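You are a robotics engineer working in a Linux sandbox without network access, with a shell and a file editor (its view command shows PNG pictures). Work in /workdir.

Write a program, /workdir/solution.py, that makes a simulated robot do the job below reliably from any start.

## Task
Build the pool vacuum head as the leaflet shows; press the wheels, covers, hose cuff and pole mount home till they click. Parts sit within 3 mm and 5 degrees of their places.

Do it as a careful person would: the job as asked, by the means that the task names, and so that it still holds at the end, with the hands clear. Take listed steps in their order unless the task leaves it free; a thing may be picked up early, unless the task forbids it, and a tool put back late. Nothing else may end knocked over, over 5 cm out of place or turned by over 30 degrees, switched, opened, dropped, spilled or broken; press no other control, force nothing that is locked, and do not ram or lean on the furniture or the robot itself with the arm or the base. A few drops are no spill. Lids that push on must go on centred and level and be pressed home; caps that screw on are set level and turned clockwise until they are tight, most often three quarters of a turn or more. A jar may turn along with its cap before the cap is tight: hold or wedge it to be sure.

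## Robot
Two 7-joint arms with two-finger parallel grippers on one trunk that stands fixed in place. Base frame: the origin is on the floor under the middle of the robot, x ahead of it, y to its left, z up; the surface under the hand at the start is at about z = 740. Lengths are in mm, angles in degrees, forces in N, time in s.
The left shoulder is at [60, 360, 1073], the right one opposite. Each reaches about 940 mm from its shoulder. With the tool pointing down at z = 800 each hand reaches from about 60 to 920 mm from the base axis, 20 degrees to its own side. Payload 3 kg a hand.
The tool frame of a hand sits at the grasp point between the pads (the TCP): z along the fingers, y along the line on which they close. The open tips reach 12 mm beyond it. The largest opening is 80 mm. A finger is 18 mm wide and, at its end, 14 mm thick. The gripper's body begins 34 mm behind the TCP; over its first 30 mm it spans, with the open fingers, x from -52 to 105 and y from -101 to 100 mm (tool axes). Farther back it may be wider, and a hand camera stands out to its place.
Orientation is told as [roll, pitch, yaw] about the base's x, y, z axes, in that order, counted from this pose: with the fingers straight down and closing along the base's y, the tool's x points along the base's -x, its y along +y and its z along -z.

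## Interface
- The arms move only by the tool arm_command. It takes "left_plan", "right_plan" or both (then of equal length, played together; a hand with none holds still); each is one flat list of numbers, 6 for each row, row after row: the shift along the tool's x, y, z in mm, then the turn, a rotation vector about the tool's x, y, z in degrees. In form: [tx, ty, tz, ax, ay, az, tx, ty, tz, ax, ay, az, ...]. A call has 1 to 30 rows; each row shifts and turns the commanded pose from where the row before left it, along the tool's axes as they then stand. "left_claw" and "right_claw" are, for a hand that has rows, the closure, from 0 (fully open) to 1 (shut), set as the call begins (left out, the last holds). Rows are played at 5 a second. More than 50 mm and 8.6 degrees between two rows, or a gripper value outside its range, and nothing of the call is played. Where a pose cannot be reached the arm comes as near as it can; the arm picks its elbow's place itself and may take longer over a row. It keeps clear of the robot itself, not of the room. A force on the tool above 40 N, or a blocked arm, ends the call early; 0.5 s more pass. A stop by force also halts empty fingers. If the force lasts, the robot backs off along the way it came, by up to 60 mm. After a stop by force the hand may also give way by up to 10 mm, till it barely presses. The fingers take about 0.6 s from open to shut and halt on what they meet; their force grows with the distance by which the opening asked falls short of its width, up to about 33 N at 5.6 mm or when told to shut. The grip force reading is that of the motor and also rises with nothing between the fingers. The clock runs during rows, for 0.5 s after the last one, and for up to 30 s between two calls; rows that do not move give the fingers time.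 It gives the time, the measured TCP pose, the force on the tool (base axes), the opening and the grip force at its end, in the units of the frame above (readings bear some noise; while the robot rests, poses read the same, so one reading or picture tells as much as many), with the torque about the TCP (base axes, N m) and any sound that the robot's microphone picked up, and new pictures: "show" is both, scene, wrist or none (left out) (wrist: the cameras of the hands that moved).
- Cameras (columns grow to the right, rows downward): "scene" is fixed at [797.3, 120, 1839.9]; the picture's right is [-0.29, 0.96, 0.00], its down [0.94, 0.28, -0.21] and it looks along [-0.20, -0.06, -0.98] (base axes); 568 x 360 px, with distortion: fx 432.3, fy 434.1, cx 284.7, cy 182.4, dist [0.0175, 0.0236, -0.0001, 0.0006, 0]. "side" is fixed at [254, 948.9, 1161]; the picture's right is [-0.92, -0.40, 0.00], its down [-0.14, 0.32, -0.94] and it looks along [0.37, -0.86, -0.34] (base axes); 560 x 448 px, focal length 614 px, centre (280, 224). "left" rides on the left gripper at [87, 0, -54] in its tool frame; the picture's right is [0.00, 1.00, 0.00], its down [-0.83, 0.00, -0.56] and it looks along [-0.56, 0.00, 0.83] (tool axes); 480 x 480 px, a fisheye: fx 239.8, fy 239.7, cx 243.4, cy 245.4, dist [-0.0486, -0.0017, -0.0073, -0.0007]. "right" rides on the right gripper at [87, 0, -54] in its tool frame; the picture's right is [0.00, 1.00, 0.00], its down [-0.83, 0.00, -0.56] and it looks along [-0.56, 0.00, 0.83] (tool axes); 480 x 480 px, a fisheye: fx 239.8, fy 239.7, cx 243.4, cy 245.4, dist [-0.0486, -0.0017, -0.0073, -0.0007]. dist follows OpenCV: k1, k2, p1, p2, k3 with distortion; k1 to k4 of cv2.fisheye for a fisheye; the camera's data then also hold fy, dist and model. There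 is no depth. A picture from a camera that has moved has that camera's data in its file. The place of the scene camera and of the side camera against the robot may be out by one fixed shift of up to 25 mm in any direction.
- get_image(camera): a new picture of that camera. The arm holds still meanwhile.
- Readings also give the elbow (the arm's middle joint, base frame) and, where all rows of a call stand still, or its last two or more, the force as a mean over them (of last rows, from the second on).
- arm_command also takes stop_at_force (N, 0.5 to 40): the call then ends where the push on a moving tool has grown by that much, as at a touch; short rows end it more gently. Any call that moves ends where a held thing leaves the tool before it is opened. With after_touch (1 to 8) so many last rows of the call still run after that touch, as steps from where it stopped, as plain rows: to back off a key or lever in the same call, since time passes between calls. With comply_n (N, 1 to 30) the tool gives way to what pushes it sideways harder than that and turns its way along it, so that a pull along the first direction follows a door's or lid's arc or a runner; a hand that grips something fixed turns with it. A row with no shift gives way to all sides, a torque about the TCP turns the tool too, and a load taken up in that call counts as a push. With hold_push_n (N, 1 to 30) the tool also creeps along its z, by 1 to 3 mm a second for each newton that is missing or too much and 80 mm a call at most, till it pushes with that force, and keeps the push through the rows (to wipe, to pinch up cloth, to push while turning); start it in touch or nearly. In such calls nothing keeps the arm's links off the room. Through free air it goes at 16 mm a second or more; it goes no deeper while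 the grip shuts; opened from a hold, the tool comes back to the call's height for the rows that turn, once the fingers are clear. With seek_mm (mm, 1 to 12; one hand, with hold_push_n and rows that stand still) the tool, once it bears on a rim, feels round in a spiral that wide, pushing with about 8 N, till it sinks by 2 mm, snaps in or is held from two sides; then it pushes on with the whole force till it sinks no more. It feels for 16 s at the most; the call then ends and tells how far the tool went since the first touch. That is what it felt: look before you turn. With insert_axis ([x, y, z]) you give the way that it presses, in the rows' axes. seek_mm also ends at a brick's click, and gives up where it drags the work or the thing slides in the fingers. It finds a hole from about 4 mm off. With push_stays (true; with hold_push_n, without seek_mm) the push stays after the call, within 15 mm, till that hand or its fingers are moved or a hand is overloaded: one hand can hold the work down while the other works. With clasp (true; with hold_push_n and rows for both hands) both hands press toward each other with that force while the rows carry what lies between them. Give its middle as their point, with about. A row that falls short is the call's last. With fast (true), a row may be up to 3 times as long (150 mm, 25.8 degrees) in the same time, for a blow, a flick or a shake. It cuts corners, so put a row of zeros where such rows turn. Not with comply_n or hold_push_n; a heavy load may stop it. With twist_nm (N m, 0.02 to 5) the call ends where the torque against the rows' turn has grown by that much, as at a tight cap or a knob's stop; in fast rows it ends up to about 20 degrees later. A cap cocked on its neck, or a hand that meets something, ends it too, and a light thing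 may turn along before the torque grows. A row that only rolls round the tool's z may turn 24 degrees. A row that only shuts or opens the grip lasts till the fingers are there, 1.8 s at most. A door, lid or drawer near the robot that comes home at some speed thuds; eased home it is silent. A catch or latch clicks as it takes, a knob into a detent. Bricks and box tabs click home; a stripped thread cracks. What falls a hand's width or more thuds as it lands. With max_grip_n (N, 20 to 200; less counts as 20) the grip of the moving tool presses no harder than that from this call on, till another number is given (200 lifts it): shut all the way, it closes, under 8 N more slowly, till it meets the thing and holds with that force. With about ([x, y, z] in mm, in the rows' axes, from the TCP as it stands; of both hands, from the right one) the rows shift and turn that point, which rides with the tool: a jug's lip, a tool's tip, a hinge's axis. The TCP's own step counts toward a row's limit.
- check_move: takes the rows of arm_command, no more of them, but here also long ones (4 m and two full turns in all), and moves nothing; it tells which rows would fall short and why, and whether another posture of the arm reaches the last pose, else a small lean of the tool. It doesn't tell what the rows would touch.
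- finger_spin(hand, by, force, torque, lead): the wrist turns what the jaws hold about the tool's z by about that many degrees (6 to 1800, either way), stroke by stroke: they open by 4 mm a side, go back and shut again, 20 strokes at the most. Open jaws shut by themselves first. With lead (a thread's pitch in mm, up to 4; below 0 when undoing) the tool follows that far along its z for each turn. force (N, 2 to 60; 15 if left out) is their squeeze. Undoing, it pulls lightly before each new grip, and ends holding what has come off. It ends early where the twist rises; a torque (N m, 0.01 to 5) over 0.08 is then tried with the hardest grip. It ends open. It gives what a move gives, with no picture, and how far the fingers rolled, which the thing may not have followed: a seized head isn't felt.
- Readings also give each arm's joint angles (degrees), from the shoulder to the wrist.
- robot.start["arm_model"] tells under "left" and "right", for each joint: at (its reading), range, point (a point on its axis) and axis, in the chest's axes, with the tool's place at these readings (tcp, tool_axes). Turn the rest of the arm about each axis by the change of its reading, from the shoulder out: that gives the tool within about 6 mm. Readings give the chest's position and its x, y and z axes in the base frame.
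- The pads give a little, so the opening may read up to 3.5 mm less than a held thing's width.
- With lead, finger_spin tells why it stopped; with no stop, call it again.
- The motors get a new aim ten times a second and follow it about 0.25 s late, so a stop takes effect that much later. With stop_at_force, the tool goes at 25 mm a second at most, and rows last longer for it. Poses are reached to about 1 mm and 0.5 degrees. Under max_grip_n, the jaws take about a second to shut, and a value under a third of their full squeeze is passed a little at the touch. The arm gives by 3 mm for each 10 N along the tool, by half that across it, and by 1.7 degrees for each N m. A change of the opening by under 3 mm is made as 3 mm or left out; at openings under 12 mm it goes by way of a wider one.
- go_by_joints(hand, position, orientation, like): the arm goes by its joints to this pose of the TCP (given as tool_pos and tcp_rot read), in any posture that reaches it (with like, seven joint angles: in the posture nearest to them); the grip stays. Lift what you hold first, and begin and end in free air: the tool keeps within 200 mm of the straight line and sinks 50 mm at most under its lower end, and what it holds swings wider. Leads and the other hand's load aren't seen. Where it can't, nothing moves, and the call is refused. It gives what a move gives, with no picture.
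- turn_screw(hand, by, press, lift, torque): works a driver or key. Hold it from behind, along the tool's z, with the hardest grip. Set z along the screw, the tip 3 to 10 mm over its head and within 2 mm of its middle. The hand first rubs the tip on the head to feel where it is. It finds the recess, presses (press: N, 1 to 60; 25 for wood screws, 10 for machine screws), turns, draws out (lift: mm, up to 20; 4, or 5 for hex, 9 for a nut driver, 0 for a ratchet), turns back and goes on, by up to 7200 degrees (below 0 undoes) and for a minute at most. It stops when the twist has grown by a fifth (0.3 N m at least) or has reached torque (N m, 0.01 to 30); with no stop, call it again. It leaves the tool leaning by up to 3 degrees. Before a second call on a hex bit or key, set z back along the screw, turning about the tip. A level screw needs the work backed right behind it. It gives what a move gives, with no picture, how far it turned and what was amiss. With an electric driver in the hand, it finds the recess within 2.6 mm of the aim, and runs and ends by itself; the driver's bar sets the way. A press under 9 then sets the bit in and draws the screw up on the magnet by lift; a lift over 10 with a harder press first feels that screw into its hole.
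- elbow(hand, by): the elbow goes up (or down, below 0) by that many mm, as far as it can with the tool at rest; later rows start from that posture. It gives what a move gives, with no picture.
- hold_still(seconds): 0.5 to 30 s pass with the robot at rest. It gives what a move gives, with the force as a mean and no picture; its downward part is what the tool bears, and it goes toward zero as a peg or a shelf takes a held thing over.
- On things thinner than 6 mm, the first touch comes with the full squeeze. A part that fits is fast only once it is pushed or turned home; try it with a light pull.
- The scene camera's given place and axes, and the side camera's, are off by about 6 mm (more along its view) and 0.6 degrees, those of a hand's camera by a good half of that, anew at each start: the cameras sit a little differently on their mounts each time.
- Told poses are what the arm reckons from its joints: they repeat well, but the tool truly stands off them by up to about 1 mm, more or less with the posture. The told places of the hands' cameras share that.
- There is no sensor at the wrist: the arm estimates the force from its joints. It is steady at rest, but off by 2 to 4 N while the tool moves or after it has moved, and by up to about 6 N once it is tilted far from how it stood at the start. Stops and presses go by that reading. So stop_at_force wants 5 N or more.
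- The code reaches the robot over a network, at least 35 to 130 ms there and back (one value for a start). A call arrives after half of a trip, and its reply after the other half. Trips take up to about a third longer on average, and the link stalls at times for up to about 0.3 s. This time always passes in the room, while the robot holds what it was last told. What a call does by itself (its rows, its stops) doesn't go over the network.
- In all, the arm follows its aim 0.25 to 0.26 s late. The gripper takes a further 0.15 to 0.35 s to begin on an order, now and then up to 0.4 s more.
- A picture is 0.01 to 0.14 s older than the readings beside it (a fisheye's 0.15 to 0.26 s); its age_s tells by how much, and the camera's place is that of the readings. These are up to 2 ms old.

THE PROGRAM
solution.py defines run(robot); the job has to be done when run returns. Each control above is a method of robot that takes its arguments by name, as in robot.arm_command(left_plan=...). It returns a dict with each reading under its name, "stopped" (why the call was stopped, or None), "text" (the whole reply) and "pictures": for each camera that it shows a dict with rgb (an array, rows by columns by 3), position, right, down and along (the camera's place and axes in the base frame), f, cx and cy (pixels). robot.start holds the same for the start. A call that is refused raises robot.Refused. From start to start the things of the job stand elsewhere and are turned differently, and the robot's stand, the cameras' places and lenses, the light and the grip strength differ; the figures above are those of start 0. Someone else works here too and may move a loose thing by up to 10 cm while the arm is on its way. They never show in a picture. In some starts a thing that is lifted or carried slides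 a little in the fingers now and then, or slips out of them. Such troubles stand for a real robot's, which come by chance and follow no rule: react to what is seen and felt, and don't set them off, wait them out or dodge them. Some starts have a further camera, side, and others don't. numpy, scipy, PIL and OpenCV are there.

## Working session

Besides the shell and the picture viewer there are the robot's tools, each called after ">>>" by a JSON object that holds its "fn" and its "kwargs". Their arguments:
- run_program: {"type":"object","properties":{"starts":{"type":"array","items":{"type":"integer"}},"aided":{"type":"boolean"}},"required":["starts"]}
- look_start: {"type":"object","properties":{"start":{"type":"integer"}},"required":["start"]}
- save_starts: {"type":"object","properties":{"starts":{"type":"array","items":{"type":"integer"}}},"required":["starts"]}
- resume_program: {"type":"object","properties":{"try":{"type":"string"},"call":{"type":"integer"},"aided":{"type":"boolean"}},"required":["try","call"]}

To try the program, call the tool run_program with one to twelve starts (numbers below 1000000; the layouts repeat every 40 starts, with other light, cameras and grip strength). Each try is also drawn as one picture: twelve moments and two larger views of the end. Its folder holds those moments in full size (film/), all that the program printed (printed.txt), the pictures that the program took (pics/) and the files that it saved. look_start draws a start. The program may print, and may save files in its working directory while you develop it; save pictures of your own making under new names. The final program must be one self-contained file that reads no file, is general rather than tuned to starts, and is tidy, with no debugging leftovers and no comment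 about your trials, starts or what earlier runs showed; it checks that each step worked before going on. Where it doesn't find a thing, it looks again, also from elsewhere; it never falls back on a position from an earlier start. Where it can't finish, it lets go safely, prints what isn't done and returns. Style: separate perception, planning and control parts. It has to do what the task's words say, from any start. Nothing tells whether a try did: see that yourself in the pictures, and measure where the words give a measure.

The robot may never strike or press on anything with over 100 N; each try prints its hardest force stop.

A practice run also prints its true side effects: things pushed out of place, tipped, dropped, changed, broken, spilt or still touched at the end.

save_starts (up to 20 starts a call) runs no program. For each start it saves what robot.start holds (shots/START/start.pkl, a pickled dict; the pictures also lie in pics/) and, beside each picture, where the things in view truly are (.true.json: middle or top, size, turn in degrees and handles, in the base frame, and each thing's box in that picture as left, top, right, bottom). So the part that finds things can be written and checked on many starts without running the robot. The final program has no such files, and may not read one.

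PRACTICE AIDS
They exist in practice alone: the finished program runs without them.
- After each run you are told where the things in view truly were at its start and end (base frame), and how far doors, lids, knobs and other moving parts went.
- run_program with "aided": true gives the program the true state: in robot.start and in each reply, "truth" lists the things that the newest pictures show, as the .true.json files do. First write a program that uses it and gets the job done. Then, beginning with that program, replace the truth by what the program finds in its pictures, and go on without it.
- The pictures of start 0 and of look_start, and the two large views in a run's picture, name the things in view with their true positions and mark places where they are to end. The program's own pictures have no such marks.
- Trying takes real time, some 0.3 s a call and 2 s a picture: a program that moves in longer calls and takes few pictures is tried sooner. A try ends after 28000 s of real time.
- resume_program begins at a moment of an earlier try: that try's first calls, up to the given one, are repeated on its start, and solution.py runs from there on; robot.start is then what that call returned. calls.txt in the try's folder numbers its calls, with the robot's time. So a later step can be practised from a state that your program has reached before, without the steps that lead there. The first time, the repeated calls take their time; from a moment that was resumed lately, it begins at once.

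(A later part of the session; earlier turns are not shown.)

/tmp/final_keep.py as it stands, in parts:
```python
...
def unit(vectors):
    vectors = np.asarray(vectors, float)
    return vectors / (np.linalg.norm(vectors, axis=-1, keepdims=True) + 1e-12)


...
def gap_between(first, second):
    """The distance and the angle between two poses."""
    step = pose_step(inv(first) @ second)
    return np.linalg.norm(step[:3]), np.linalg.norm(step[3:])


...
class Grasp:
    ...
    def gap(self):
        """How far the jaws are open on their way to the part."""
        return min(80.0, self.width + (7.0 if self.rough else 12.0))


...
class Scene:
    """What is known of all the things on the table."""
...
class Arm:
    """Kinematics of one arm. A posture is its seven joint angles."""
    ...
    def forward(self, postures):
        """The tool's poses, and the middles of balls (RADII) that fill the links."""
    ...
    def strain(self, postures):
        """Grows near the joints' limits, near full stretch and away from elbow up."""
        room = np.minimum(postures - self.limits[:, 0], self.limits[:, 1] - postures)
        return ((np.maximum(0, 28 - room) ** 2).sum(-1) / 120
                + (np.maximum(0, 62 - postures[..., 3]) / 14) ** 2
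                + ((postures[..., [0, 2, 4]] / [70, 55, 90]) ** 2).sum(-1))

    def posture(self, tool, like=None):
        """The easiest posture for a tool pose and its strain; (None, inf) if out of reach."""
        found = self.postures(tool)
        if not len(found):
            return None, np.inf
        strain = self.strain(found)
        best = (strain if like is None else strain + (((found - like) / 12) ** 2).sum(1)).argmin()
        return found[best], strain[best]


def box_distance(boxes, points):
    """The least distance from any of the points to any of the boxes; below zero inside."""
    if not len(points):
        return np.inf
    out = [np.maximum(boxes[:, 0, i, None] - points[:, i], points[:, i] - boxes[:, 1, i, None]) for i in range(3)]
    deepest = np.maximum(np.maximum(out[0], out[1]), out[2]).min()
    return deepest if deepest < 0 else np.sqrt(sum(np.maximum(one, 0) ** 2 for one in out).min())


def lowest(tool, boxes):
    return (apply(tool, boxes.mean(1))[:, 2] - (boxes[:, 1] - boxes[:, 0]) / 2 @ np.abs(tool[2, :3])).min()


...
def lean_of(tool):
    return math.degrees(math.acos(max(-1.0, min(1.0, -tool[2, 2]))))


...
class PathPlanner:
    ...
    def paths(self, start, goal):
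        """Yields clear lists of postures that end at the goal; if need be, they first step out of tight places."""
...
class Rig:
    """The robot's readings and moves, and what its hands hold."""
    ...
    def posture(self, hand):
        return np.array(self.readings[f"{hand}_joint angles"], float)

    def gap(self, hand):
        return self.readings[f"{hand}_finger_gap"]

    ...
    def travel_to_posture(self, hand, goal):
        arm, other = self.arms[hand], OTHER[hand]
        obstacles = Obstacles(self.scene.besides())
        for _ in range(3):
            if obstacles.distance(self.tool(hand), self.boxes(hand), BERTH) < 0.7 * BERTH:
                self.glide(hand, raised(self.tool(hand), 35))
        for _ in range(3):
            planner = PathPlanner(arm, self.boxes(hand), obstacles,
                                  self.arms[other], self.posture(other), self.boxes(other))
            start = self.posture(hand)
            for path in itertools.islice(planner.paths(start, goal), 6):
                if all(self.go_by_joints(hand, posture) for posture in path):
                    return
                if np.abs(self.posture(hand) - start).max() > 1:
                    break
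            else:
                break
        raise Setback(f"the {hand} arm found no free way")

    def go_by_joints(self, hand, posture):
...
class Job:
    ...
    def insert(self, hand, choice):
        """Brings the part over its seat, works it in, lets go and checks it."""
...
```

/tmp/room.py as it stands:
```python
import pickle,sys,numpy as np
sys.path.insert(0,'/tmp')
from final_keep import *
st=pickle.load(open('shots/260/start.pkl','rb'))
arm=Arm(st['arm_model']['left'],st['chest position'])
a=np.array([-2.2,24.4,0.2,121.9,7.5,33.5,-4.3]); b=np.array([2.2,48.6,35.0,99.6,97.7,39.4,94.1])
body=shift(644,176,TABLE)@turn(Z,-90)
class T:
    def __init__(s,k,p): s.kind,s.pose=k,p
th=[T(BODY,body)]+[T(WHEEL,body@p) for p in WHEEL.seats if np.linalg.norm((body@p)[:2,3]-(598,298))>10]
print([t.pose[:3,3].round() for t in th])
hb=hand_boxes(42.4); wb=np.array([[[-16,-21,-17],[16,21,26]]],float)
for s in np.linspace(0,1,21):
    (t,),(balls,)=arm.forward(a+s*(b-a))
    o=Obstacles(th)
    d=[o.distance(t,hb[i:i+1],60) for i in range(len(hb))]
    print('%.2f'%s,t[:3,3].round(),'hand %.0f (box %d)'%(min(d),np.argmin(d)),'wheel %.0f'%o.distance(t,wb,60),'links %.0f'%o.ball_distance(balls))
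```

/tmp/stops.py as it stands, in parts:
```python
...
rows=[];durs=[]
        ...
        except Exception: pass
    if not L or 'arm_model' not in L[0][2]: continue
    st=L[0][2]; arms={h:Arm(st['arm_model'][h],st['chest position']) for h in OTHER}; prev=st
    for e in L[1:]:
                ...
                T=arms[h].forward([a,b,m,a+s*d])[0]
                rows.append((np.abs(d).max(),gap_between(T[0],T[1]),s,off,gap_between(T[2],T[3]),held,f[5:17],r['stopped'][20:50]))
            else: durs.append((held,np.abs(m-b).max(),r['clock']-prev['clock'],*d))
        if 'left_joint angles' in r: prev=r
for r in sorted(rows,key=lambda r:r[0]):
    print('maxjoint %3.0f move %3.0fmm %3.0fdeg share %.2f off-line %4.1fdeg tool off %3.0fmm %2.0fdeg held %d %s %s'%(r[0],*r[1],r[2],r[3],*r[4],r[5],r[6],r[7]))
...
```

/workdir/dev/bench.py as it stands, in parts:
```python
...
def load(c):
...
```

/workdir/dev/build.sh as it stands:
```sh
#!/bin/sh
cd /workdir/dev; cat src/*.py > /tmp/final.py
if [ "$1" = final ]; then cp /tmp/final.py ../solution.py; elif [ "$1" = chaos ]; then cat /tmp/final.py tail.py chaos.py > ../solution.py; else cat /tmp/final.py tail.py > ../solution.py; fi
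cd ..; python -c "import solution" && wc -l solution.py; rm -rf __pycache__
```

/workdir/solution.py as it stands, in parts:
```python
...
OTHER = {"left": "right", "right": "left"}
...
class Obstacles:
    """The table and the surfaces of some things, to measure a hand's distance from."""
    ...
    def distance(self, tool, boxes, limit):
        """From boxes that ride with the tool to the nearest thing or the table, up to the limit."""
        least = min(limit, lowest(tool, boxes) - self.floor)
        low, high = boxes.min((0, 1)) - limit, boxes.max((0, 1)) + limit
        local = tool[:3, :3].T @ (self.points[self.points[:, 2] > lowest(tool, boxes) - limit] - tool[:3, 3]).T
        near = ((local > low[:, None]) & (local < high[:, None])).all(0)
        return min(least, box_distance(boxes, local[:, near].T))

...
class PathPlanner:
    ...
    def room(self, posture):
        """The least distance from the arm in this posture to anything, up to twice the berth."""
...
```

```bash
cd /workdir; cat > /tmp/stops3.py <<'E'
src=open('/tmp/stops.py').read().replace("rows.append((np.abs(d).max()","ALL.append((arms[h],a,b,m)); rows.append((np.abs(d).max()").split('for r in sorted')[0]
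ALL=[]; exec(src)
st=pickle.load(open('shots/260/start.pkl','rb')); arm=Arm(st['arm_model']['left'],st['chest position'])
ALL.append((arm,np.array([-2.2,24.4,0.2,121.9,7.5,33.5,-4.3]),np.array([2.2,48.6,35.0,99.6,97.7,39.4,94.1]),np.array([18.5,39.4,-6.0,96.3,5.8,63.4,61.8])))
pickle.dump(ALL,open('/tmp/allstops.pkl','wb'))
E
python3 /tmp/stops3.py; cat > /tmp/stops4.py <<'E'
import pickle,sys,numpy as np
sys.path.insert(0,'/tmp')
from final_keep import *
u=np.linspace(0,1,201)
def ang(p,q): return np.degrees(np.arccos(np.clip((p*q).sum(-1),-1,1)))
def arc(p,q):
    w=np.radians(ang(p,q))+1e-6; return unit(np.sin((1-u[:,None])*w)*p+np.sin(u[:,None]*w)*q)
for arm,a,b,m in pickle.load(open('/tmp/allstops.pkl','rb')):
    J=arm.forward(a+u[:,None]*(b-a))[0]; M=arm.forward(m)[0][0]
    k=np.linalg.norm(J[:,:3,3]-M[:3,3],axis=1).argmin()
    off=gap_between(J[k],M)[1]
    gJ=J[:,2,:3]; gM=M[2,:3]; G=arc(gJ[0],gJ[-1])
    dev=ang(G,gJ[k]).min()
    if off<5 and dev<5: continue
    w=Rotation.from_matrix(M[:3,:3]@J[k,:3,:3].T).as_rotvec(degrees=True)
    print('at %.2f off %4.1f | up-vector from its arc: joint line %4.1f, measured %4.1f (at %.2f) | lean start %2.0f end %2.0f line %2.0f meas %2.0f | correction (base) %s'%(u[k],off,dev,ang(G,gM).min(),u[ang(G,gM).argmin()],lean_of(J[0]),lean_of(J[-1]),lean_of(J[k]),lean_of(M),w.round(0)))
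E
python3 /tmp/stops4.py
```

```text
at 0.21 off  9.0 | up-vector from its arc: joint line  8.1, measured  0.2 (at 0.20) | lean start  0 end 45 line 10 meas  9 | correction (base) [ 4. -8. -0.]
at 0.78 off  7.9 | up-vector from its arc: joint line  7.3, measured  0.3 (at 0.79) | lean start 47 end 22 line 28 meas 21 | correction (base) [-8. -0.  0.]
at 0.58 off  1.1 | up-vector from its arc: joint line 15.9, measured 16.1 (at 0.83) | lean start 45 end  0 line 17 meas 18 | correction (base) [-0. -0.  1.]
at 0.28 off  9.4 | up-vector from its arc: joint line  6.6, measured  0.1 (at 0.25) | lean start 15 end 51 line 22 meas 23 | correction (base) [ 8.  5. -1.]
at 0.23 off  7.8 | up-vector from its arc: joint line  6.8, measured  0.1 (at 0.21) | lean start 23 end 52 line 30 meas 25 | correction (base) [ 5. -6.  0.]
at 0.01 off  6.6 | up-vector from its arc: joint line  0.2, measured  0.0 (at 0.06) | lean start  0 end 17 line  0 meas  1 | correction (base) [ 1.  0. -7.]
at 0.52 off 29.8 | up-vector from its arc: joint line 28.9, measured  0.1 (at 0.52) | lean start  0 end 45 line 32 meas 24 | correction (base) [ 16. -25.  -0.]
at 0.21 off  5.6 | up-vector from its arc: joint line  5.1, measured  0.1 (at 0.18) | lean start 45 end  0 line 39 meas 36 | correction (base) [-2. -5. -0.]
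at 0.28 off 23.1 | up-vector from its arc: joint line 23.2, measured  0.1 (at 0.27) | lean start 51 end  0 line 42 meas 38 | correction (base) [-15.  18.   1.]
at 0.11 off  5.1 | up-vector from its arc: joint line  4.2, measured  0.1 (at 0.11) | lean start  0 end 45 line  5 meas  5 | correction (base) [-1. -5.  0.]
at 0.70 off  7.1 | up-vector from its arc: joint line  6.8, measured  0.2 (at 0.70) | lean start  0 end 24 line 17 meas 17 | correction (base) [ 2. -7. -0.]
at 0.35 off  9.7 | up-vector from its arc: joint line  8.2, measured  0.2 (at 0.33) | lean start  1 end 45 line 21 meas 14 | correction (base) [ 6. -7. -0.]
at 0.45 off 11.7 | up-vector from its arc: joint line 10.3, measured  0.3 (at 0.46) | lean start  1 end 27 line 12 meas 12 | correction (base) [  6. -10.  -1.]
at 0.40 off  0.7 | up-vector from its arc: joint line 19.2, measured 19.5 (at 0.51) | lean start 45 end  0 line 28 meas 29 | correction (base) [ 1. -0. -0.]
at 0.09 off  9.7 | up-vector from its arc: joint line  9.5, measured  0.3 (at 0.07) | lean start 44 end  0 line 45 meas 41 | correction (base) [-5.  8. -0.]
at 0.32 off 10.3 | up-vector from its arc: joint line  8.4, measured  0.5 (at 0.32) | lean start 11 end 52 line 30 meas 24 | correction (base) [ -4. -10.  -0.]
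at 0.09 off  6.7 | up-vector from its arc: joint line  5.6, measured  0.1 (at 0.08) | lean start 15 end 51 line 12 meas 18 | correction (base) [ 0. -7. -0.]
at 0.20 off  6.0 | up-vector from its arc: joint line  6.4, measured  0.5 (at 0.17) | lean start 51 end 24 line 47 meas 44 | correction (base) [-3.  5. -1.]
at 0.40 off  7.5 | up-vector from its arc: joint line  7.4, measured  0.1 (at 0.40) | lean start  0 end 28 line 12 meas 11 | correction (base) [ 6. -5. -1.]
at 0.32 off 34.8 | up-vector from its arc: joint line 23.6, measured  0.4 (at 0.29) | lean start  4 end 76 line 26 meas 19 | correction (base) [29. 19. -0.]
```

```bash
cd /workdir; cat > /tmp/level.py <<'E'
exec(open('/tmp/room.py').read().split('for s in np')[0])
def legs(arm,start,goal,tol):
    shares=np.linspace(0,1,7)[:,None]
    ups=arm.forward(start+shares*(goal-start))[0][:,2,:3]
    if np.linalg.norm(ups-unit(ups[0]+shares*(ups[-1]-ups[0])),axis=1).max()<tol: return [goal]
    mid=(start+goal)/2
    return legs(arm,start,mid,tol)+legs(arm,mid,goal,tol)
def worst(a,b):
    u=np.linspace(0,1,41)[:,None]; J=arm.forward(a+u*(b-a))[0]; g=J[:,2,:3]
    w=np.arccos(g[0]@g[-1])+1e-6; G=unit(np.sin((1-u)*w)*g[0]+np.sin(u*w)*g[-1]); o=Obstacles(th); out=[]
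    for t,gj,gg in zip(J,g,G):
        t=t.copy(); t[:3,:3]=t[:3,:3]@Rotation.align_vectors([gj],[gg])[0].as_matrix()
        out.append((o.distance(t,hb,60),o.distance(t,wb,60)))
    return np.min(out,0)
print('one go: hand, wheel',worst(a,b).round())
print('halves',np.minimum(worst(a,(a+b)/2),worst((a+b)/2,b)).round())
L=legs(arm,a,b,0.04); print(len(L),'legs',np.min([worst(p,q) for p,q in zip([a]+L,L)],0).round())
import glob,collections
n=collections.Counter(); files=sorted(glob.glob('runs/03*/log.pkl'))[-12:]
for f in files:
    Lg=[]
    with open(f,'rb') as h:
        try:
            while True: Lg.append(pickle.load(h))
        except Exception: pass
    s0=Lg[0][2]; arms={h:Arm(s0['arm_model'][h],s0['chest position']) for h in OTHER}; prev=s0
    for e in Lg[1:]:
        if not isinstance(e[2],dict): continue
        if e[0]=='go_by_joints':
            h=e[1]['hand']; held=h in e[3]['holds']; n[held,'calls']+=1
            for tol in(0.04,0.06): n[held,tol]+=len(legs(arms[h],np.array(prev[h+'_joint angles']),np.array(e[1]['like']),tol))
        if 'left_joint angles' in e[2]: prev=e[2]
print({k:round(v/len(files),1) for k,v in n.items()})
E
python3 /tmp/level.py; diff <(cat dev/src/*.py) solution.py && echo "src == solution"; sed -n 50,54p solution.py
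```

```text
[array([644., 176., 740.]), array([690., 298., 763.]), array([598.,  54., 763.]), array([690.,  54., 763.])]
one go: hand, wheel [-5. 26.]
halves [13. 23.]
7 legs [15. 23.]
{(False, 'calls'): 72.5, (False, 0.04): 155.4, (False, 0.06): 133.9, (True, 'calls'): 27.6, (True, 0.04): 61.6, (True, 0.06): 51.5}
src == solution
def unit(vectors):
    vectors = np.asarray(vectors, float)
    return vectors / (np.linalg.norm(vectors, axis=-1, keepdims=True) + 1e-12)
```

```bash
cd /workdir/dev; python3 - <<'E'
p='src/40_planning.py'; s=open(p).read()
old='''        return found[best], strain[best]
'''
new='''        return found[best], strain[best]

    def even_legs(self, start, goal):
        """Cuts a move by the joints into legs on each of which the tool tilts the shortest way; gives their ends.

        With a load the robot always tilts the tool that way, so on a longer leg it would leave the planned line.
        """
        shares = np.linspace(0, 1, 7)[:, None]
        ups = self.forward(start + shares * (goal - start))[0][:, 2, :3]
        shortest = unit(ups[0] + shares * (ups[-1] - ups[0]))
        if np.linalg.norm(ups - shortest, axis=1).max() < np.radians(2.3):
            return [goal]
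        middle = (start + goal) / 2
        return self.even_legs(start, middle) + self.even_legs(middle, goal)
'''
assert s.count(old)==1; open(p,'w').write(s.replace(old,new))
p='src/50_control.py'; s=open(p).read()
old='''            for path in itertools.islice(planner.paths(start, goal), 6):
'''
new=old+'''                if hand in self.holds:
                    path = [end for leg in zip([start] + path, path) for end in arm.even_legs(*leg)]
'''
assert s.count(old)==1; open(p,'w').write(s.replace(old,new))
E
./build.sh final; cd ..; diff /tmp/final_keep.py solution.py; cp solution.py /tmp/final_new.py; awk 'length>120' solution.py | wc -l
cat > /tmp/probe_tail.py <<'E'


def run(robot):
    rig = Rig(robot, Scene())
    a, b = rig.posture("left"), np.array([2.2, 48.6, 35.0, 99.6, 97.7, 39.4, 94.1])
    print([rig.go_by_joints("left", q) for q in rig.arms["left"].even_legs(a, b)], rig.readings["clock"], rig.gap("left"))
E
cat /tmp/final_new.py /tmp/probe_tail.py > solution.py
```

```text
2201 solution.py
1209a1210,1222
>     def even_legs(self, start, goal):
>         """Cuts a move by the joints into legs on each of which the tool tilts the shortest way; gives their ends.
> 
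>         With a load the robot always tilts the tool that way, so on a longer leg it would leave the planned line.
>         """
>         shares = np.linspace(0, 1, 7)[:, None]
>         ups = self.forward(start + shares * (goal - start))[0][:, 2, :3]
>         shortest = unit(ups[0] + shares * (ups[-1] - ups[0]))
>         if np.linalg.norm(ups - shortest, axis=1).max() < np.radians(2.3):
>             return [goal]
>         middle = (start + goal) / 2
>         return self.even_legs(start, middle) + self.even_legs(middle, goal)
> 
1750a1764,1765
>                 if hand in self.holds:
>                     path = [end for leg in zip([start] + path, path) for end in arm.even_legs(*leg)]
0
```

>>> {"fn": "resume_program", "kwargs": {"try": "040_start260", "call": 150}}

```text
start 260: the program ran to its end; ended at 365 s after 7 calls; force stops 0; side effects: vac wheel is still touched; picture: runs/056_start260/film.png
truly, at the start (base frame, mm): vacuum head body middle [642.0, 176.0, 755.0], turned -90.0 degrees; ballast weight middle [711.0, -151.0, 748.0], turned 39.0 degrees; ballast weight middle [505.0, 21.0, 748.0], turned -106.0 degrees; ballast weight middle [702.0, -44.0, 748.0], turned -102.0 degrees; ballast weight middle [530.0, 172.0, 748.0], turned -9.0 degrees; wheel middle [701.0, 547.0, 754.0], turned -34.0 degrees; wheel middle [638.0, 375.0, 768.0], turned -176.0 degrees; wheel middle [513.0, 524.0, 754.0], turned 163.0 degrees; wheel middle [428.0, 252.0, 754.0], turned 30.0 degrees; weight cover middle [737.0, -231.0, 750.0], turned -86.0 degrees; weight cover middle [771.0, -353.0, 750.0], turned -76.0 degrees; hose cuff middle [775.0, 217.0, 761.0], turned -179.0 degrees; pole mount middle [826.0, 435.0, 754.0], turned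 -47.0 degrees; wheel holder middle [637.0, 411.0, 758.0], turned -89.0 degrees
truly, at the end (base frame, mm): vacuum head body middle [644.0, 176.0, 755.0], turned -90.0 degrees; ballast weight middle [711.0, -151.0, 748.0], turned 39.0 degrees; ballast weight middle [505.0, 21.0, 748.0], turned -106.0 degrees; ballast weight middle [702.0, -44.0, 748.0], turned -102.0 degrees; ballast weight middle [530.0, 172.0, 748.0], turned -9.0 degrees; wheel middle [689.0, 54.0, 763.0], turned 89.0 degrees; wheel middle [621.0, -112.0, 877.0], turned 0.0 degrees; wheel middle [597.0, 55.0, 763.0], turned -90.0 degrees; wheel middle [691.0, 298.0, 763.0], turned 90.0 degrees; weight cover middle [737.0, -231.0, 750.0], turned -86.0 degrees; weight cover middle [771.0, -353.0, 750.0], turned -76.0 degrees; hose cuff middle [775.0, 217.0, 761.0], turned -179.0 degrees; pole mount middle [826.0, 435.0, 754.0], turned -47.0 degrees; leaflet middle [958.0, 53.0, 873.0], turned -83.0 degrees
[np.True_, np.True_, np.True_, np.True_, np.True_, np.True_, np.True_] 364.6 42.4
```

```bash
cd /workdir; dev/build.sh final; md5sum solution.py /tmp/final_new.py
```

```text
2201 solution.py
5d8fd1483ffe367a7a8480014bd41b49  solution.py
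5d8fd1483ffe367a7a8480014bd41b49  /tmp/final_new.py
```

>>> {"fn": "run_program", "kwargs": {"starts": [300,301,304,307,311,314,318,322,325,330], "aided": false}}

```text
start 300: the program ran to its end; ended at 938 s after 435 calls; force stops 0; side effects: none; picture: runs/057_start300/film.png
truly, at the start (base frame, mm): vacuum head body middle [642.0, 176.0, 755.0], turned -90.0 degrees; ballast weight middle [711.0, -151.0, 748.0], turned 39.0 degrees; ballast weight middle [505.0, 21.0, 748.0], turned -106.0 degrees; ballast weight middle [702.0, -44.0, 748.0], turned -102.0 degrees; ballast weight middle [530.0, 172.0, 748.0], turned -9.0 degrees; wheel middle [701.0, 547.0, 754.0], turned -34.0 degrees; wheel middle [638.0, 375.0, 768.0], turned -176.0 degrees; wheel middle [513.0, 524.0, 754.0], turned 163.0 degrees; wheel middle [428.0, 252.0, 754.0], turned 30.0 degrees; weight cover middle [737.0, -231.0, 750.0], turned -86.0 degrees; weight cover middle [771.0, -353.0, 750.0], turned -76.0 degrees; hose cuff middle [775.0, 217.0, 761.0], turned -179.0 degrees; pole mount middle [826.0, 435.0, 754.0], turned -47.0 degrees; wheel holder middle [637.0, 411.0, 758.0], turned -89.0 degrees
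truly, at the end (base frame, mm): vacuum head body middle [645.0, 182.0, 755.0], turned -89.0 degrees; ballast weight middle [611.0, 115.0, 761.0], turned 91.0 degrees; ballast weight middle [610.0, 250.0, 761.0], turned -89.0 degrees; ballast weight middle [677.0, 250.0, 761.0], turned -89.0 degrees; ballast weight middle [680.0, 114.0, 761.0], turned 91.0 degrees; wheel middle [692.0, 61.0, 763.0], turned 90.0 degrees; wheel middle [689.0, 305.0, 763.0], turned 91.0 degrees; wheel middle [600.0, 60.0, 763.0], turned -89.0 degrees; wheel middle [597.0, 304.0, 763.0], turned -89.0 degrees; weight cover middle [646.0, 114.0, 763.0], turned 91.0 degrees; weight cover middle [644.0, 250.0, 763.0], turned -89.0 degrees; hose cuff middle [619.0, 182.0, 783.0], turned 90.0 degrees; pole mount middle [689.0, 183.0, 803.0], turned -89.0 degrees; wheel holder middle [635.0, 411.0, 758.0], turned -89.0 degrees
The vacuum head is built.

start 301: the program ran to its end; ended at 1070 s after 498 calls; force stops 0; side effects: none; picture: runs/057_start301/film.png
truly, at the start (base frame, mm): vacuum head body middle [676.0, 15.0, 755.0], turned 89.0 degrees; ballast weight middle [798.0, -318.0, 748.0], turned 86.0 degrees; ballast weight middle [807.0, -236.0, 748.0], turned -91.0 degrees; ballast weight middle [657.0, -273.0, 748.0], turned -156.0 degrees; ballast weight middle [656.0, -472.0, 748.0], turned -69.0 degrees; wheel middle [502.0, 69.0, 754.0], turned 46.0 degrees; wheel middle [814.0, 49.0, 754.0], turned -123.0 degrees; wheel middle [492.0, 268.0, 754.0], turned -114.0 degrees; wheel middle [793.0, 262.0, 754.0], turned 157.0 degrees; weight cover middle [474.0, -75.0, 750.0], turned -17.0 degrees; weight cover middle [645.0, -374.0, 750.0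], turned -111.0 degrees; hose cuff middle [819.0, 120.0, 761.0], turned 179.0 degrees; pole mount middle [618.0, 383.0, 754.0], turned 16.0 degrees; wheel holder middle [640.0, 255.0, 758.0], turned -90.0 degrees
truly, at the end (base frame, mm): vacuum head body middle [680.0, 14.0, 755.0], turned 89.0 degrees; ballast weight middle [712.0, -54.0, 761.0], turned -91.0 degrees; ballast weight middle [647.0, 84.0, 761.0], turned 89.0 degrees; ballast weight middle [645.0, -53.0, 761.0], turned 89.0 degrees; ballast weight middle [714.0, 81.0, 761.0], turned 89.0 degrees; wheel middle [728.0, 135.0, 763.0], turned 89.0 degrees; wheel middle [636.0, 137.0, 763.0], turned -91.0 degrees; wheel middle [632.0, -107.0, 763.0], turned -91.0 degrees; wheel middle [724.0, -109.0, 763.0], turned -91.0 degrees; weight cover middle [681.0, 82.0, 763.0], turned 89.0 degrees; weight cover middle [679.0, -54.0, 763.0], turned 89.0 degrees; hose cuff middle [706.0, 14.0, 783.0], turned 64.0 degrees; pole mount middle [636.0, 15.0, 803.0], turned -91.0 degrees
Setback: the weight slipped out of the fingers.
The vacuum head is built.

start 304: the program ran to its end; ended at 1143 s after 547 calls; force stops 0; side effects: none; picture: runs/057_start304/film.png
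truly, at the start (base frame, mm): vacuum head body middle [552.0, 124.0, 755.0], turned 179.0 degrees; ballast weight middle [429.0, -257.0, 748.0], turned 60.0 degrees; ballast weight middle [787.0, -22.0, 748.0], turned -163.0 degrees; ballast weight middle [627.0, -39.0, 748.0], turned -74.0 degrees; ballast weight middle [501.0, -443.0, 748.0], turned 114.0 degrees; wheel middle [519.0, 355.0, 754.0], turned -113.0 degrees; wheel middle [469.0, 271.0, 754.0], turned -27.0 degrees; wheel middle [598.0, 375.0, 754.0], turned -115.0 degrees; wheel middle [763.0, 191.0, 754.0], turned -21.0 degrees; weight cover middle [363.0, -32.0, 750.0], turned 59.0 degrees; weight cover middle [686.0, -124.0, 750.0], turned -70.0 degrees; hose cuff middle [626.0, 460.0, 761.0], turned -42.0 degrees; pole mount middle [749.0, 289.0, 754.0], turned 30.0 degrees; wheel holder middle [590.0, 305.0, 758.0], turned -90.0 degrees
truly, at the end (base frame, mm): vacuum head body middle [559.0, 130.0, 755.0], turned 178.0 degrees; ballast weight middle [492.0, 165.0, 761.0], turned 179.0 degrees; ballast weight middle [490.0, 98.0, 761.0], turned 178.0 degrees; ballast weight middle [628.0, 161.0, 761.0], turned 178.0 degrees; ballast weight middle [626.0, 95.0, 761.0], turned 178.0 degrees; wheel middle [680.0, 81.0, 763.0], turned 178.0 degrees; wheel middle [439.0, 180.0, 763.0], turned 178.0 degrees; wheel middle [683.0, 173.0, 763.0], turned -1.0 degrees; wheel middle [436.0, 88.0, 763.0], turned 178.0 degrees; weight cover middle [491.0, 132.0, 763.0], turned 178.0 degrees; weight cover middle [627.0, 128.0, 763.0], turned 178.0 degrees; hose cuff middle [560.0, 156.0, 783.0], turned 142.0 degrees; pole mount middle [558.0, 86.0, 803.0], turned 177.0 degrees; wheel holder middle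 [590.0, 305.0, 758.0], turned -90.0 degrees
Setback: the wheel slipped out of the fingers.
Setback: the weight slipped out of the fingers.
Setback: the weight would not go in.
Setback: the weight would not go in.
Setback: the pole mount slipped out of the fingers.
The vacuum head is built.

start 307: the program ran to its end; ended at 1076 s after 501 calls; force stops 0; side effects: none; picture: runs/057_start307/film.png
truly, at the start (base frame, mm): vacuum head body middle [704.0, 79.0, 755.0], turned -98.0 degrees; ballast weight middle [428.0, 41.0, 748.0], turned 13.0 degrees; ballast weight middle [787.0, -124.0, 748.0], turned -73.0 degrees; ballast weight middle [749.0, -185.0, 748.0], turned -119.0 degrees; ballast weight middle [778.0, -348.0, 748.0], turned 175.0 degrees; wheel middle [460.0, 279.0, 754.0], turned 19.0 degrees; wheel middle [751.0, 504.0, 754.0], turned 5.0 degrees; wheel middle [614.0, 485.0, 754.0], turned 13.0 degrees; wheel middle [551.0, 83.0, 754.0], turned 38.0 degrees; weight cover middle [483.0, -381.0, 750.0], turned -129.0 degrees; weight cover middle [616.0, -188.0, 750.0], turned -142.0 degrees; hose cuff middle [795.0, 339.0, 761.0], turned -77.0 degrees; pole mount middle [861.0, 457.0, 754.0], turned -56.0 degrees; wheel holder middle [640.0, 355.0, 758.0], turned -90.0 degrees
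truly, at the end (base frame, mm): vacuum head body middle [712.0, 77.0, 755.0], turned -96.0 degrees; ballast weight middle [752.0, 140.0, 761.0], turned 84.0 degrees; ballast weight middle [685.0, 149.0, 761.0], turned -96.0 degrees; ballast weight middle [670.0, 14.0, 761.0], turned 84.0 degrees; ballast weight middle [737.0, 6.0, 761.0], turned -96.0 degrees; wheel middle [680.0, 203.0, 763.0], turned 84.0 degrees; wheel middle [744.0, -49.0, 763.0], turned 84.0 degrees; wheel middle [653.0, -39.0, 763.0], turned -96.0 degrees; wheel middle [771.0, 193.0, 763.0], turned -97.0 degrees; weight cover middle [719.0, 144.0, 763.0], turned 84.0 degrees; weight cover middle [704.0, 9.0, 763.0], turned -96.0 degrees; hose cuff middle [686.0, 80.0, 783.0], turned 133.0 degrees; pole mount middle [756.0, 72.0, 803.0], turned -97.0 degrees
Setback: the wheel is no longer where it was.
Setback: the wheel slipped out of the fingers.
Setback: the weight slipped out of the fingers.
Setback: the cover can't be brought to its seat as it is.
The vacuum head is built.

start 311: the program ran to its end; ended at 933 s after 443 calls; force stops 0; side effects: none; picture: runs/057_start311/film.png
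truly, at the start (base frame, mm): vacuum head body middle [651.0, 90.0, 755.0], turned 84.0 degrees; ballast weight middle [484.0, -192.0, 748.0], turned -115.0 degrees; ballast weight middle [509.0, 124.0, 748.0], turned -87.0 degrees; ballast weight middle [804.0, -14.0, 748.0], turned -149.0 degrees; ballast weight middle [481.0, -68.0, 748.0], turned -106.0 degrees; wheel middle [819.0, 510.0, 754.0], turned 44.0 degrees; wheel middle [449.0, 374.0, 754.0], turned -72.0 degrees; wheel middle [745.0, 515.0, 754.0], turned 151.0 degrees; wheel middle [438.0, 290.0, 754.0], turned 179.0 degrees; weight cover middle [697.0, -182.0, 750.0], turned 64.0 degrees; weight cover middle [588.0, -309.0, 750.0], turned -137.0 degrees; hose cuff middle [813.0, 127.0, 761.0], turned 93.0 degrees; pole mount middle [618.0, 527.0, 754.0], turned 65.0 degrees; wheel holder middle [640.0, 405.0, 758.0], turned -90.0 degrees
truly, at the end (base frame, mm): vacuum head body middle [654.0, 92.0, 755.0], turned 84.0 degrees; ballast weight middle [680.0, 21.0, 761.0], turned 84.0 degrees; ballast weight middle [695.0, 155.0, 761.0], turned -96.0 degrees; ballast weight middle [614.0, 27.0, 761.0], turned 84.0 degrees; ballast weight middle [628.0, 162.0, 761.0], turned 84.0 degrees; wheel middle [596.0, -25.0, 763.0], turned 84.0 degrees; wheel middle [620.0, 218.0, 763.0], turned 84.0 degrees; wheel middle [687.0, -34.0, 763.0], turned 84.0 degrees; wheel middle [712.0, 209.0, 763.0], turned -96.0 degrees; weight cover middle [661.0, 159.0, 763.0], turned 84.0 degrees; weight cover middle [647.0, 24.0, 763.0], turned -96.0 degrees; hose cuff middle [680.0, 89.0, 783.0], turned 84.0 degrees; pole mount middle [610.0, 96.0, 803.0], turned -96.0 degrees; wheel holder middle [640.0, 405.0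, 758.0], turned -90.0 degrees
The vacuum head is built.

start 314: the program ran to its end; ended at 759 s after 319 calls; force stops 0; side effects: vac wheel is still touched; picture: runs/057_start314/film.png
truly, at the start (base frame, mm): vacuum head body middle [610.0, -50.0, 755.0], turned -90.0 degrees; ballast weight middle [436.0, -396.0, 748.0], turned -144.0 degrees; ballast weight middle [429.0, -40.0, 748.0], turned 52.0 degrees; ballast weight middle [548.0, -264.0, 748.0], turned 22.0 degrees; ballast weight middle [730.0, 67.0, 748.0], turned -170.0 degrees; wheel middle [463.0, 103.0, 754.0], turned 49.0 degrees; wheel middle [747.0, 158.0, 754.0], turned -94.0 degrees; wheel middle [475.0, 229.0, 754.0], turned 171.0 degrees; wheel middle [786.0, 243.0, 754.0], turned -77.0 degrees; weight cover middle [663.0, -265.0, 750.0], turned -96.0 degrees; weight cover middle [714.0, -359.0, 750.0], turned 97.0 degrees; hose cuff middle [755.0, -54.0, 761.0], turned -66.0 degrees; pole mount middle [680.0, 364.0, 754.0], turned 138.0 degrees; wheel holder middle [590.0, 205.0, 758.0], turned -90.0 degrees
truly, at the end (base frame, mm): vacuum head body middle [610.0, -50.0, 755.0], turned -90.0 degrees; ballast weight middle [436.0, -396.0, 748.0], turned -144.0 degrees; ballast weight middle [429.0, -40.0, 748.0], turned 52.0 degrees; ballast weight middle [548.0, -264.0, 748.0], turned 22.0 degrees; ballast weight middle [730.0, 67.0, 748.0], turned -170.0 degrees; wheel middle [655.0, 72.0, 763.0], turned -90.0 degrees; wheel middle [656.0, -172.0, 763.0], turned 90.0 degrees; wheel middle [564.0, -172.0, 763.0], turned -90.0 degrees; wheel middle [180.0, -73.0, 748.0], turned -90.0 degrees; weight cover middle [663.0, -265.0, 750.0], turned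 -96.0 degrees; weight cover middle [714.0, -359.0, 750.0], turned 97.0 degrees; hose cuff middle [755.0, -54.0, 761.0], turned -66.0 degrees; pole mount middle [680.0, 364.0, 754.0], turned 138.0 degrees
Setback: the wheel slipped out of the fingers.
Setback: a wheel is nowhere to be seen.
Setback: a wheel is nowhere to be seen.
Setback: a wheel is nowhere to be seen.
Setback: a wheel is nowhere to be seen.
Setback: no wheel can be taken.
Setback: a wheel is gone.
Setback: no wheel can be taken.
Setback: a wheel is gone.
Setback: no wheel can be taken.
Setback: a wheel is gone.
Setback: no wheel can be taken.
Setback: a wheel is gone.
Setback: no wheel can be taken.
Setback: a wheel is gone.
Setback: no wheel can be taken.
Setback: a wheel is gone.
Setback: no wheel can be taken.
Setback: a wheel is gone.
Setback: no wheel can be taken.
Setback: a wheel is gone.
Setback: no wheel can be taken.
Setback: a wheel is gone.
Setback: no wheel can be taken.
Setback: a wheel is gone.
Setback: no wheel can be taken.
Setback: a wheel is gone.
Setback: no wheel can be taken.
Setback: a wheel is gone.
Setback: no wheel can be taken.
Setback: a wheel is gone.
Setback: no wheel can be taken.
Setback: a wheel is gone.
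Setback: no wheel can be taken.
Setback: a wheel is gone.
Setback: no wheel can be taken.
Setback: a wheel is gone.
Setback: no wheel can be taken.
Setback: a wheel is gone.
Setback: no wheel can be taken.
Setback: a wheel is gone.
Setback: no wheel can be taken.
Setback: a wheel is gone.
Setback: no wheel can be taken.
Setback: a wheel is gone.
Setback: no wheel can be taken.
Setback: a wheel is gone.
Setback: no wheel can be taken.
Setback: a wheel is gone.
Setback: no wheel can be taken.
Setback: a wheel is gone.
Setback: no wheel can be taken.
Setback: a wheel is gone.
Setback: no wheel can be taken.
Setback: a wheel is gone.
Setback: no wheel can be taken.
Setback: a wheel is gone.
Setback: no wheel can be taken.
Setback: a wheel is gone.
Setback: no wheel can be taken.
Setback: a wheel is gone.
Setback: no wheel can be taken.
Setback: a wheel is gone.
Setback: no wheel can be taken.
Not fitted: 1 x wheel, 4 x weight, 2 x cover, 1 x hose cuff, 1 x pole mount.

start 318: the program ran to its end; ended at 989 s after 467 calls; force stops 0; side effects: none; picture: runs/057_start318/film.png
truly, at the start (base frame, mm): vacuum head body middle [482.0, -39.0, 755.0], turned -176.0 degrees; ballast weight middle [611.0, 121.0, 748.0], turned 72.0 degrees; ballast weight middle [712.0, -50.0, 748.0], turned 150.0 degrees; ballast weight middle [642.0, -225.0, 748.0], turned 119.0 degrees; ballast weight middle [626.0, -499.0, 748.0], turned -130.0 degrees; wheel middle [690.0, 362.0, 754.0], turned -13.0 degrees; wheel middle [782.0, 437.0, 754.0], turned 123.0 degrees; wheel middle [743.0, 122.0, 754.0], turned -179.0 degrees; wheel middle [507.0, 363.0, 754.0], turned 82.0 degrees; weight cover middle [503.0, -372.0, 750.0], turned -104.0 degrees; weight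 cover middle [659.0, -356.0, 750.0], turned -37.0 degrees; hose cuff middle [460.0, 186.0, 761.0], turned 82.0 degrees; pole mount middle [806.0, 262.0, 754.0], turned 74.0 degrees; wheel holder middle [590.0, 255.0, 758.0], turned -90.0 degrees
truly, at the end (base frame, mm): vacuum head body middle [484.0, -38.0, 755.0], turned -176.0 degrees; ballast weight middle [413.0, -11.0, 761.0], turned 4.0 degrees; ballast weight middle [418.0, -78.0, 761.0], turned 5.0 degrees; ballast weight middle [553.0, -66.0, 761.0], turned -176.0 degrees; ballast weight middle [548.0, 1.0, 761.0], turned 4.0 degrees; wheel middle [602.0, 17.0, 763.0], turned -176.0 degrees; wheel middle [359.0, -2.0, 763.0], turned -176.0 degrees; wheel middle [366.0, -93.0, 763.0], turned -176.0 degrees; wheel middle [609.0, -75.0, 763.0], turned -176.0 degrees; weight cover middle [552.0, -33.0, 763.0], turned 4.0 degrees; weight cover middle [416.0, -44.0, 763.0], turned 4.0 degrees; hose cuff middle [482.0, -12.0, 783.0], turned 68.0 degrees; pole mount middle [487.0, -82.0, 803.0], turned -175.0 degrees
Setback: the weight slipped out of the fingers.
The vacuum head is built.

start 322: the program ran to its end; ended at 1085 s after 490 calls; force stops 0; side effects: none; picture: runs/057_start322/film.png
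truly, at the start (base frame, mm): vacuum head body middle [603.0, 119.0, 755.0], turned -90.0 degrees; ballast weight middle [640.0, -148.0, 748.0], turned 147.0 degrees; ballast weight middle [461.0, -204.0, 748.0], turned -123.0 degrees; ballast weight middle [729.0, 19.0, 748.0], turned 152.0 degrees; ballast weight middle [639.0, -68.0, 748.0], turned -75.0 degrees; wheel middle [762.0, 325.0, 754.0], turned -18.0 degrees; wheel middle [373.0, 398.0, 754.0], turned -107.0 degrees; wheel middle [428.0, 194.0, 754.0], turned -56.0 degrees; wheel middle [419.0, 33.0, 754.0], turned -116.0 degrees; weight cover middle [611.0, -250.0, 750.0], turned -93.0 degrees; weight cover middle [488.0, -401.0, 750.0], turned 88.0 degrees; hose cuff middle [652.0, 541.0, 761.0], turned -53.0 degrees; pole mount middle [747.0, 203.0, 754.0], turned -173.0 degrees; wheel holder middle [590.0, 355.0, 758.0], turned -90.0 degrees
truly, at the end (base frame, mm): vacuum head body middle [605.0, 123.0, 755.0], turned -90.0 degrees; ballast weight middle [638.0, 55.0, 761.0], turned -90.0 degrees; ballast weight middle [571.0, 54.0, 761.0], turned -90.0 degrees; ballast weight middle [640.0, 190.0, 761.0], turned 90.0 degrees; ballast weight middle [572.0, 190.0, 761.0], turned -90.0 degrees; wheel middle [651.0, 1.0, 763.0], turned 90.0 degrees; wheel middle [559.0, 1.0, 763.0], turned -90.0 degrees; wheel middle [559.0, 245.0, 763.0], turned -90.0 degrees; wheel middle [651.0, 245.0, 763.0], turned 90.0 degrees; weight cover middle [605.0, 55.0, 763.0], turned -90.0 degrees; weight cover middle [605.0, 191.0, 763.0], turned -90.0 degrees; hose cuff middle [579.0, 123.0, 783.0], turned 113.0 degrees; pole mount middle [649.0, 123.0, 803.0], turned -90.0 degrees; wheel holder middle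 [590.0, 355.0, 758.0], turned -90.0 degrees
Setback: the wheel slipped out of the fingers.
Setback: the weight slipped out of the fingers.
The vacuum head is built.

start 325: the program ran to its end; ended at 957 s after 472 calls; force stops 0; side effects: none; picture: runs/057_start325/film.png
truly, at the start (base frame, mm): vacuum head body middle [604.0, 12.0, 755.0], turned -90.0 degrees; ballast weight middle [648.0, -203.0, 748.0], turned -112.0 degrees; ballast weight middle [466.0, 50.0, 748.0], turned -149.0 degrees; ballast weight middle [770.0, -179.0, 748.0], turned -85.0 degrees; ballast weight middle [675.0, -516.0, 748.0], turned 149.0 degrees; wheel middle [410.0, 193.0, 754.0], turned 62.0 degrees; wheel middle [734.0, 245.0, 754.0], turned 171.0 degrees; wheel middle [749.0, 88.0, 754.0], turned -97.0 degrees; wheel middle [448.0, 268.0, 754.0], turned 33.0 degrees; weight cover middle [409.0, -260.0, 750.0], turned 110.0 degrees; weight cover middle [774.0, -304.0, 750.0], turned -3.0 degrees; hose cuff middle [748.0, -73.0, 761.0], turned -126.0 degrees; pole mount middle [852.0, 342.0, 754.0], turned -54.0 degrees; wheel holder middle [590.0, 255.0, 758.0], turned -90.0 degrees; leaflet middle [931.0, -106.0, 873.0], turned -92.0 degrees
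truly, at the end (base frame, mm): vacuum head body middle [610.0, 15.0, 755.0], turned -90.0 degrees; ballast weight middle [576.0, -52.0, 761.0], turned -89.0 degrees; ballast weight middle [575.0, 83.0, 761.0], turned -90.0 degrees; ballast weight middle [643.0, 83.0, 761.0], turned -90.0 degrees; ballast weight middle [643.0, -53.0, 761.0], turned 90.0 degrees; wheel middle [656.0, 138.0, 763.0], turned 90.0 degrees; wheel middle [656.0, -106.0, 763.0], turned 90.0 degrees; wheel middle [564.0, -107.0, 763.0], turned 90.0 degrees; wheel middle [564.0, 137.0, 763.0], turned -90.0 degrees; weight cover middle [610.0, 83.0, 763.0], turned 90.0 degrees; weight cover middle [610.0, -53.0, 763.0], turned 90.0 degrees; hose cuff middle [584.0, 15.0, 783.0], turned -64.0 degrees; pole mount middle [654.0, 16.0, 803.0], turned 90.0 degrees
The vacuum head is built.

start 330: the program ran to its end; ended at 1146 s after 538 calls; force stops 0; side effects: none; picture: runs/057_start330/film.png
truly, at the start (base frame, mm): vacuum head body middle [662.0, 56.0, 755.0], turned -91.0 degrees; ballast weight middle [689.0, -198.0, 748.0], turned 69.0 degrees; ballast weight middle [504.0, -78.0, 748.0], turned -157.0 degrees; ballast weight middle [784.0, 16.0, 748.0], turned -159.0 degrees; ballast weight middle [674.0, -140.0, 748.0], turned 74.0 degrees; wheel middle [645.0, 413.0, 754.0], turned -82.0 degrees; wheel middle [771.0, 399.0, 754.0], turned 33.0 degrees; wheel middle [515.0, 37.0, 754.0], turned 152.0 degrees; wheel middle [760.0, 256.0, 754.0], turned -156.0 degrees; weight cover middle [668.0, -440.0, 750.0], turned -90.0 degrees; weight cover middle [778.0, -328.0, 750.0], turned -51.0 degrees; hose cuff middle [872.0, 453.0, 761.0], turned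 -7.0 degrees; pole mount middle [513.0, 194.0, 754.0], turned -24.0 degrees; wheel holder middle [640.0, 305.0, 758.0], turned -90.0 degrees
truly, at the end (base frame, mm): vacuum head body middle [665.0, 58.0, 755.0], turned -91.0 degrees; ballast weight middle [696.0, -10.0, 761.0], turned -91.0 degrees; ballast weight middle [701.0, 125.0, 761.0], turned 89.0 degrees; ballast weight middle [633.0, 126.0, 761.0], turned -91.0 degrees; ballast weight middle [629.0, -8.0, 761.0], turned 89.0 degrees; wheel middle [616.0, -63.0, 763.0], turned -91.0 degrees; wheel middle [708.0, -65.0, 763.0], turned 88.0 degrees; wheel middle [714.0, 179.0, 763.0], turned 88.0 degrees; wheel middle [622.0, 181.0, 763.0], turned 89.0 degrees; weight cover middle [667.0, 126.0, 763.0], turned -91.0 degrees; weight cover middle [663.0, -10.0, 763.0], turned 89.0 degrees; hose cuff middle [639.0, 59.0, 783.0], turned -90.0 degrees; pole mount middle [709.0, 57.0, 803.0], turned 89.0 degrees
Setback: the wheel is no longer where it was.
Setback: the weight would not go in.
Setback: the hose cuff is no longer where it was.
The vacuum head is built.
```

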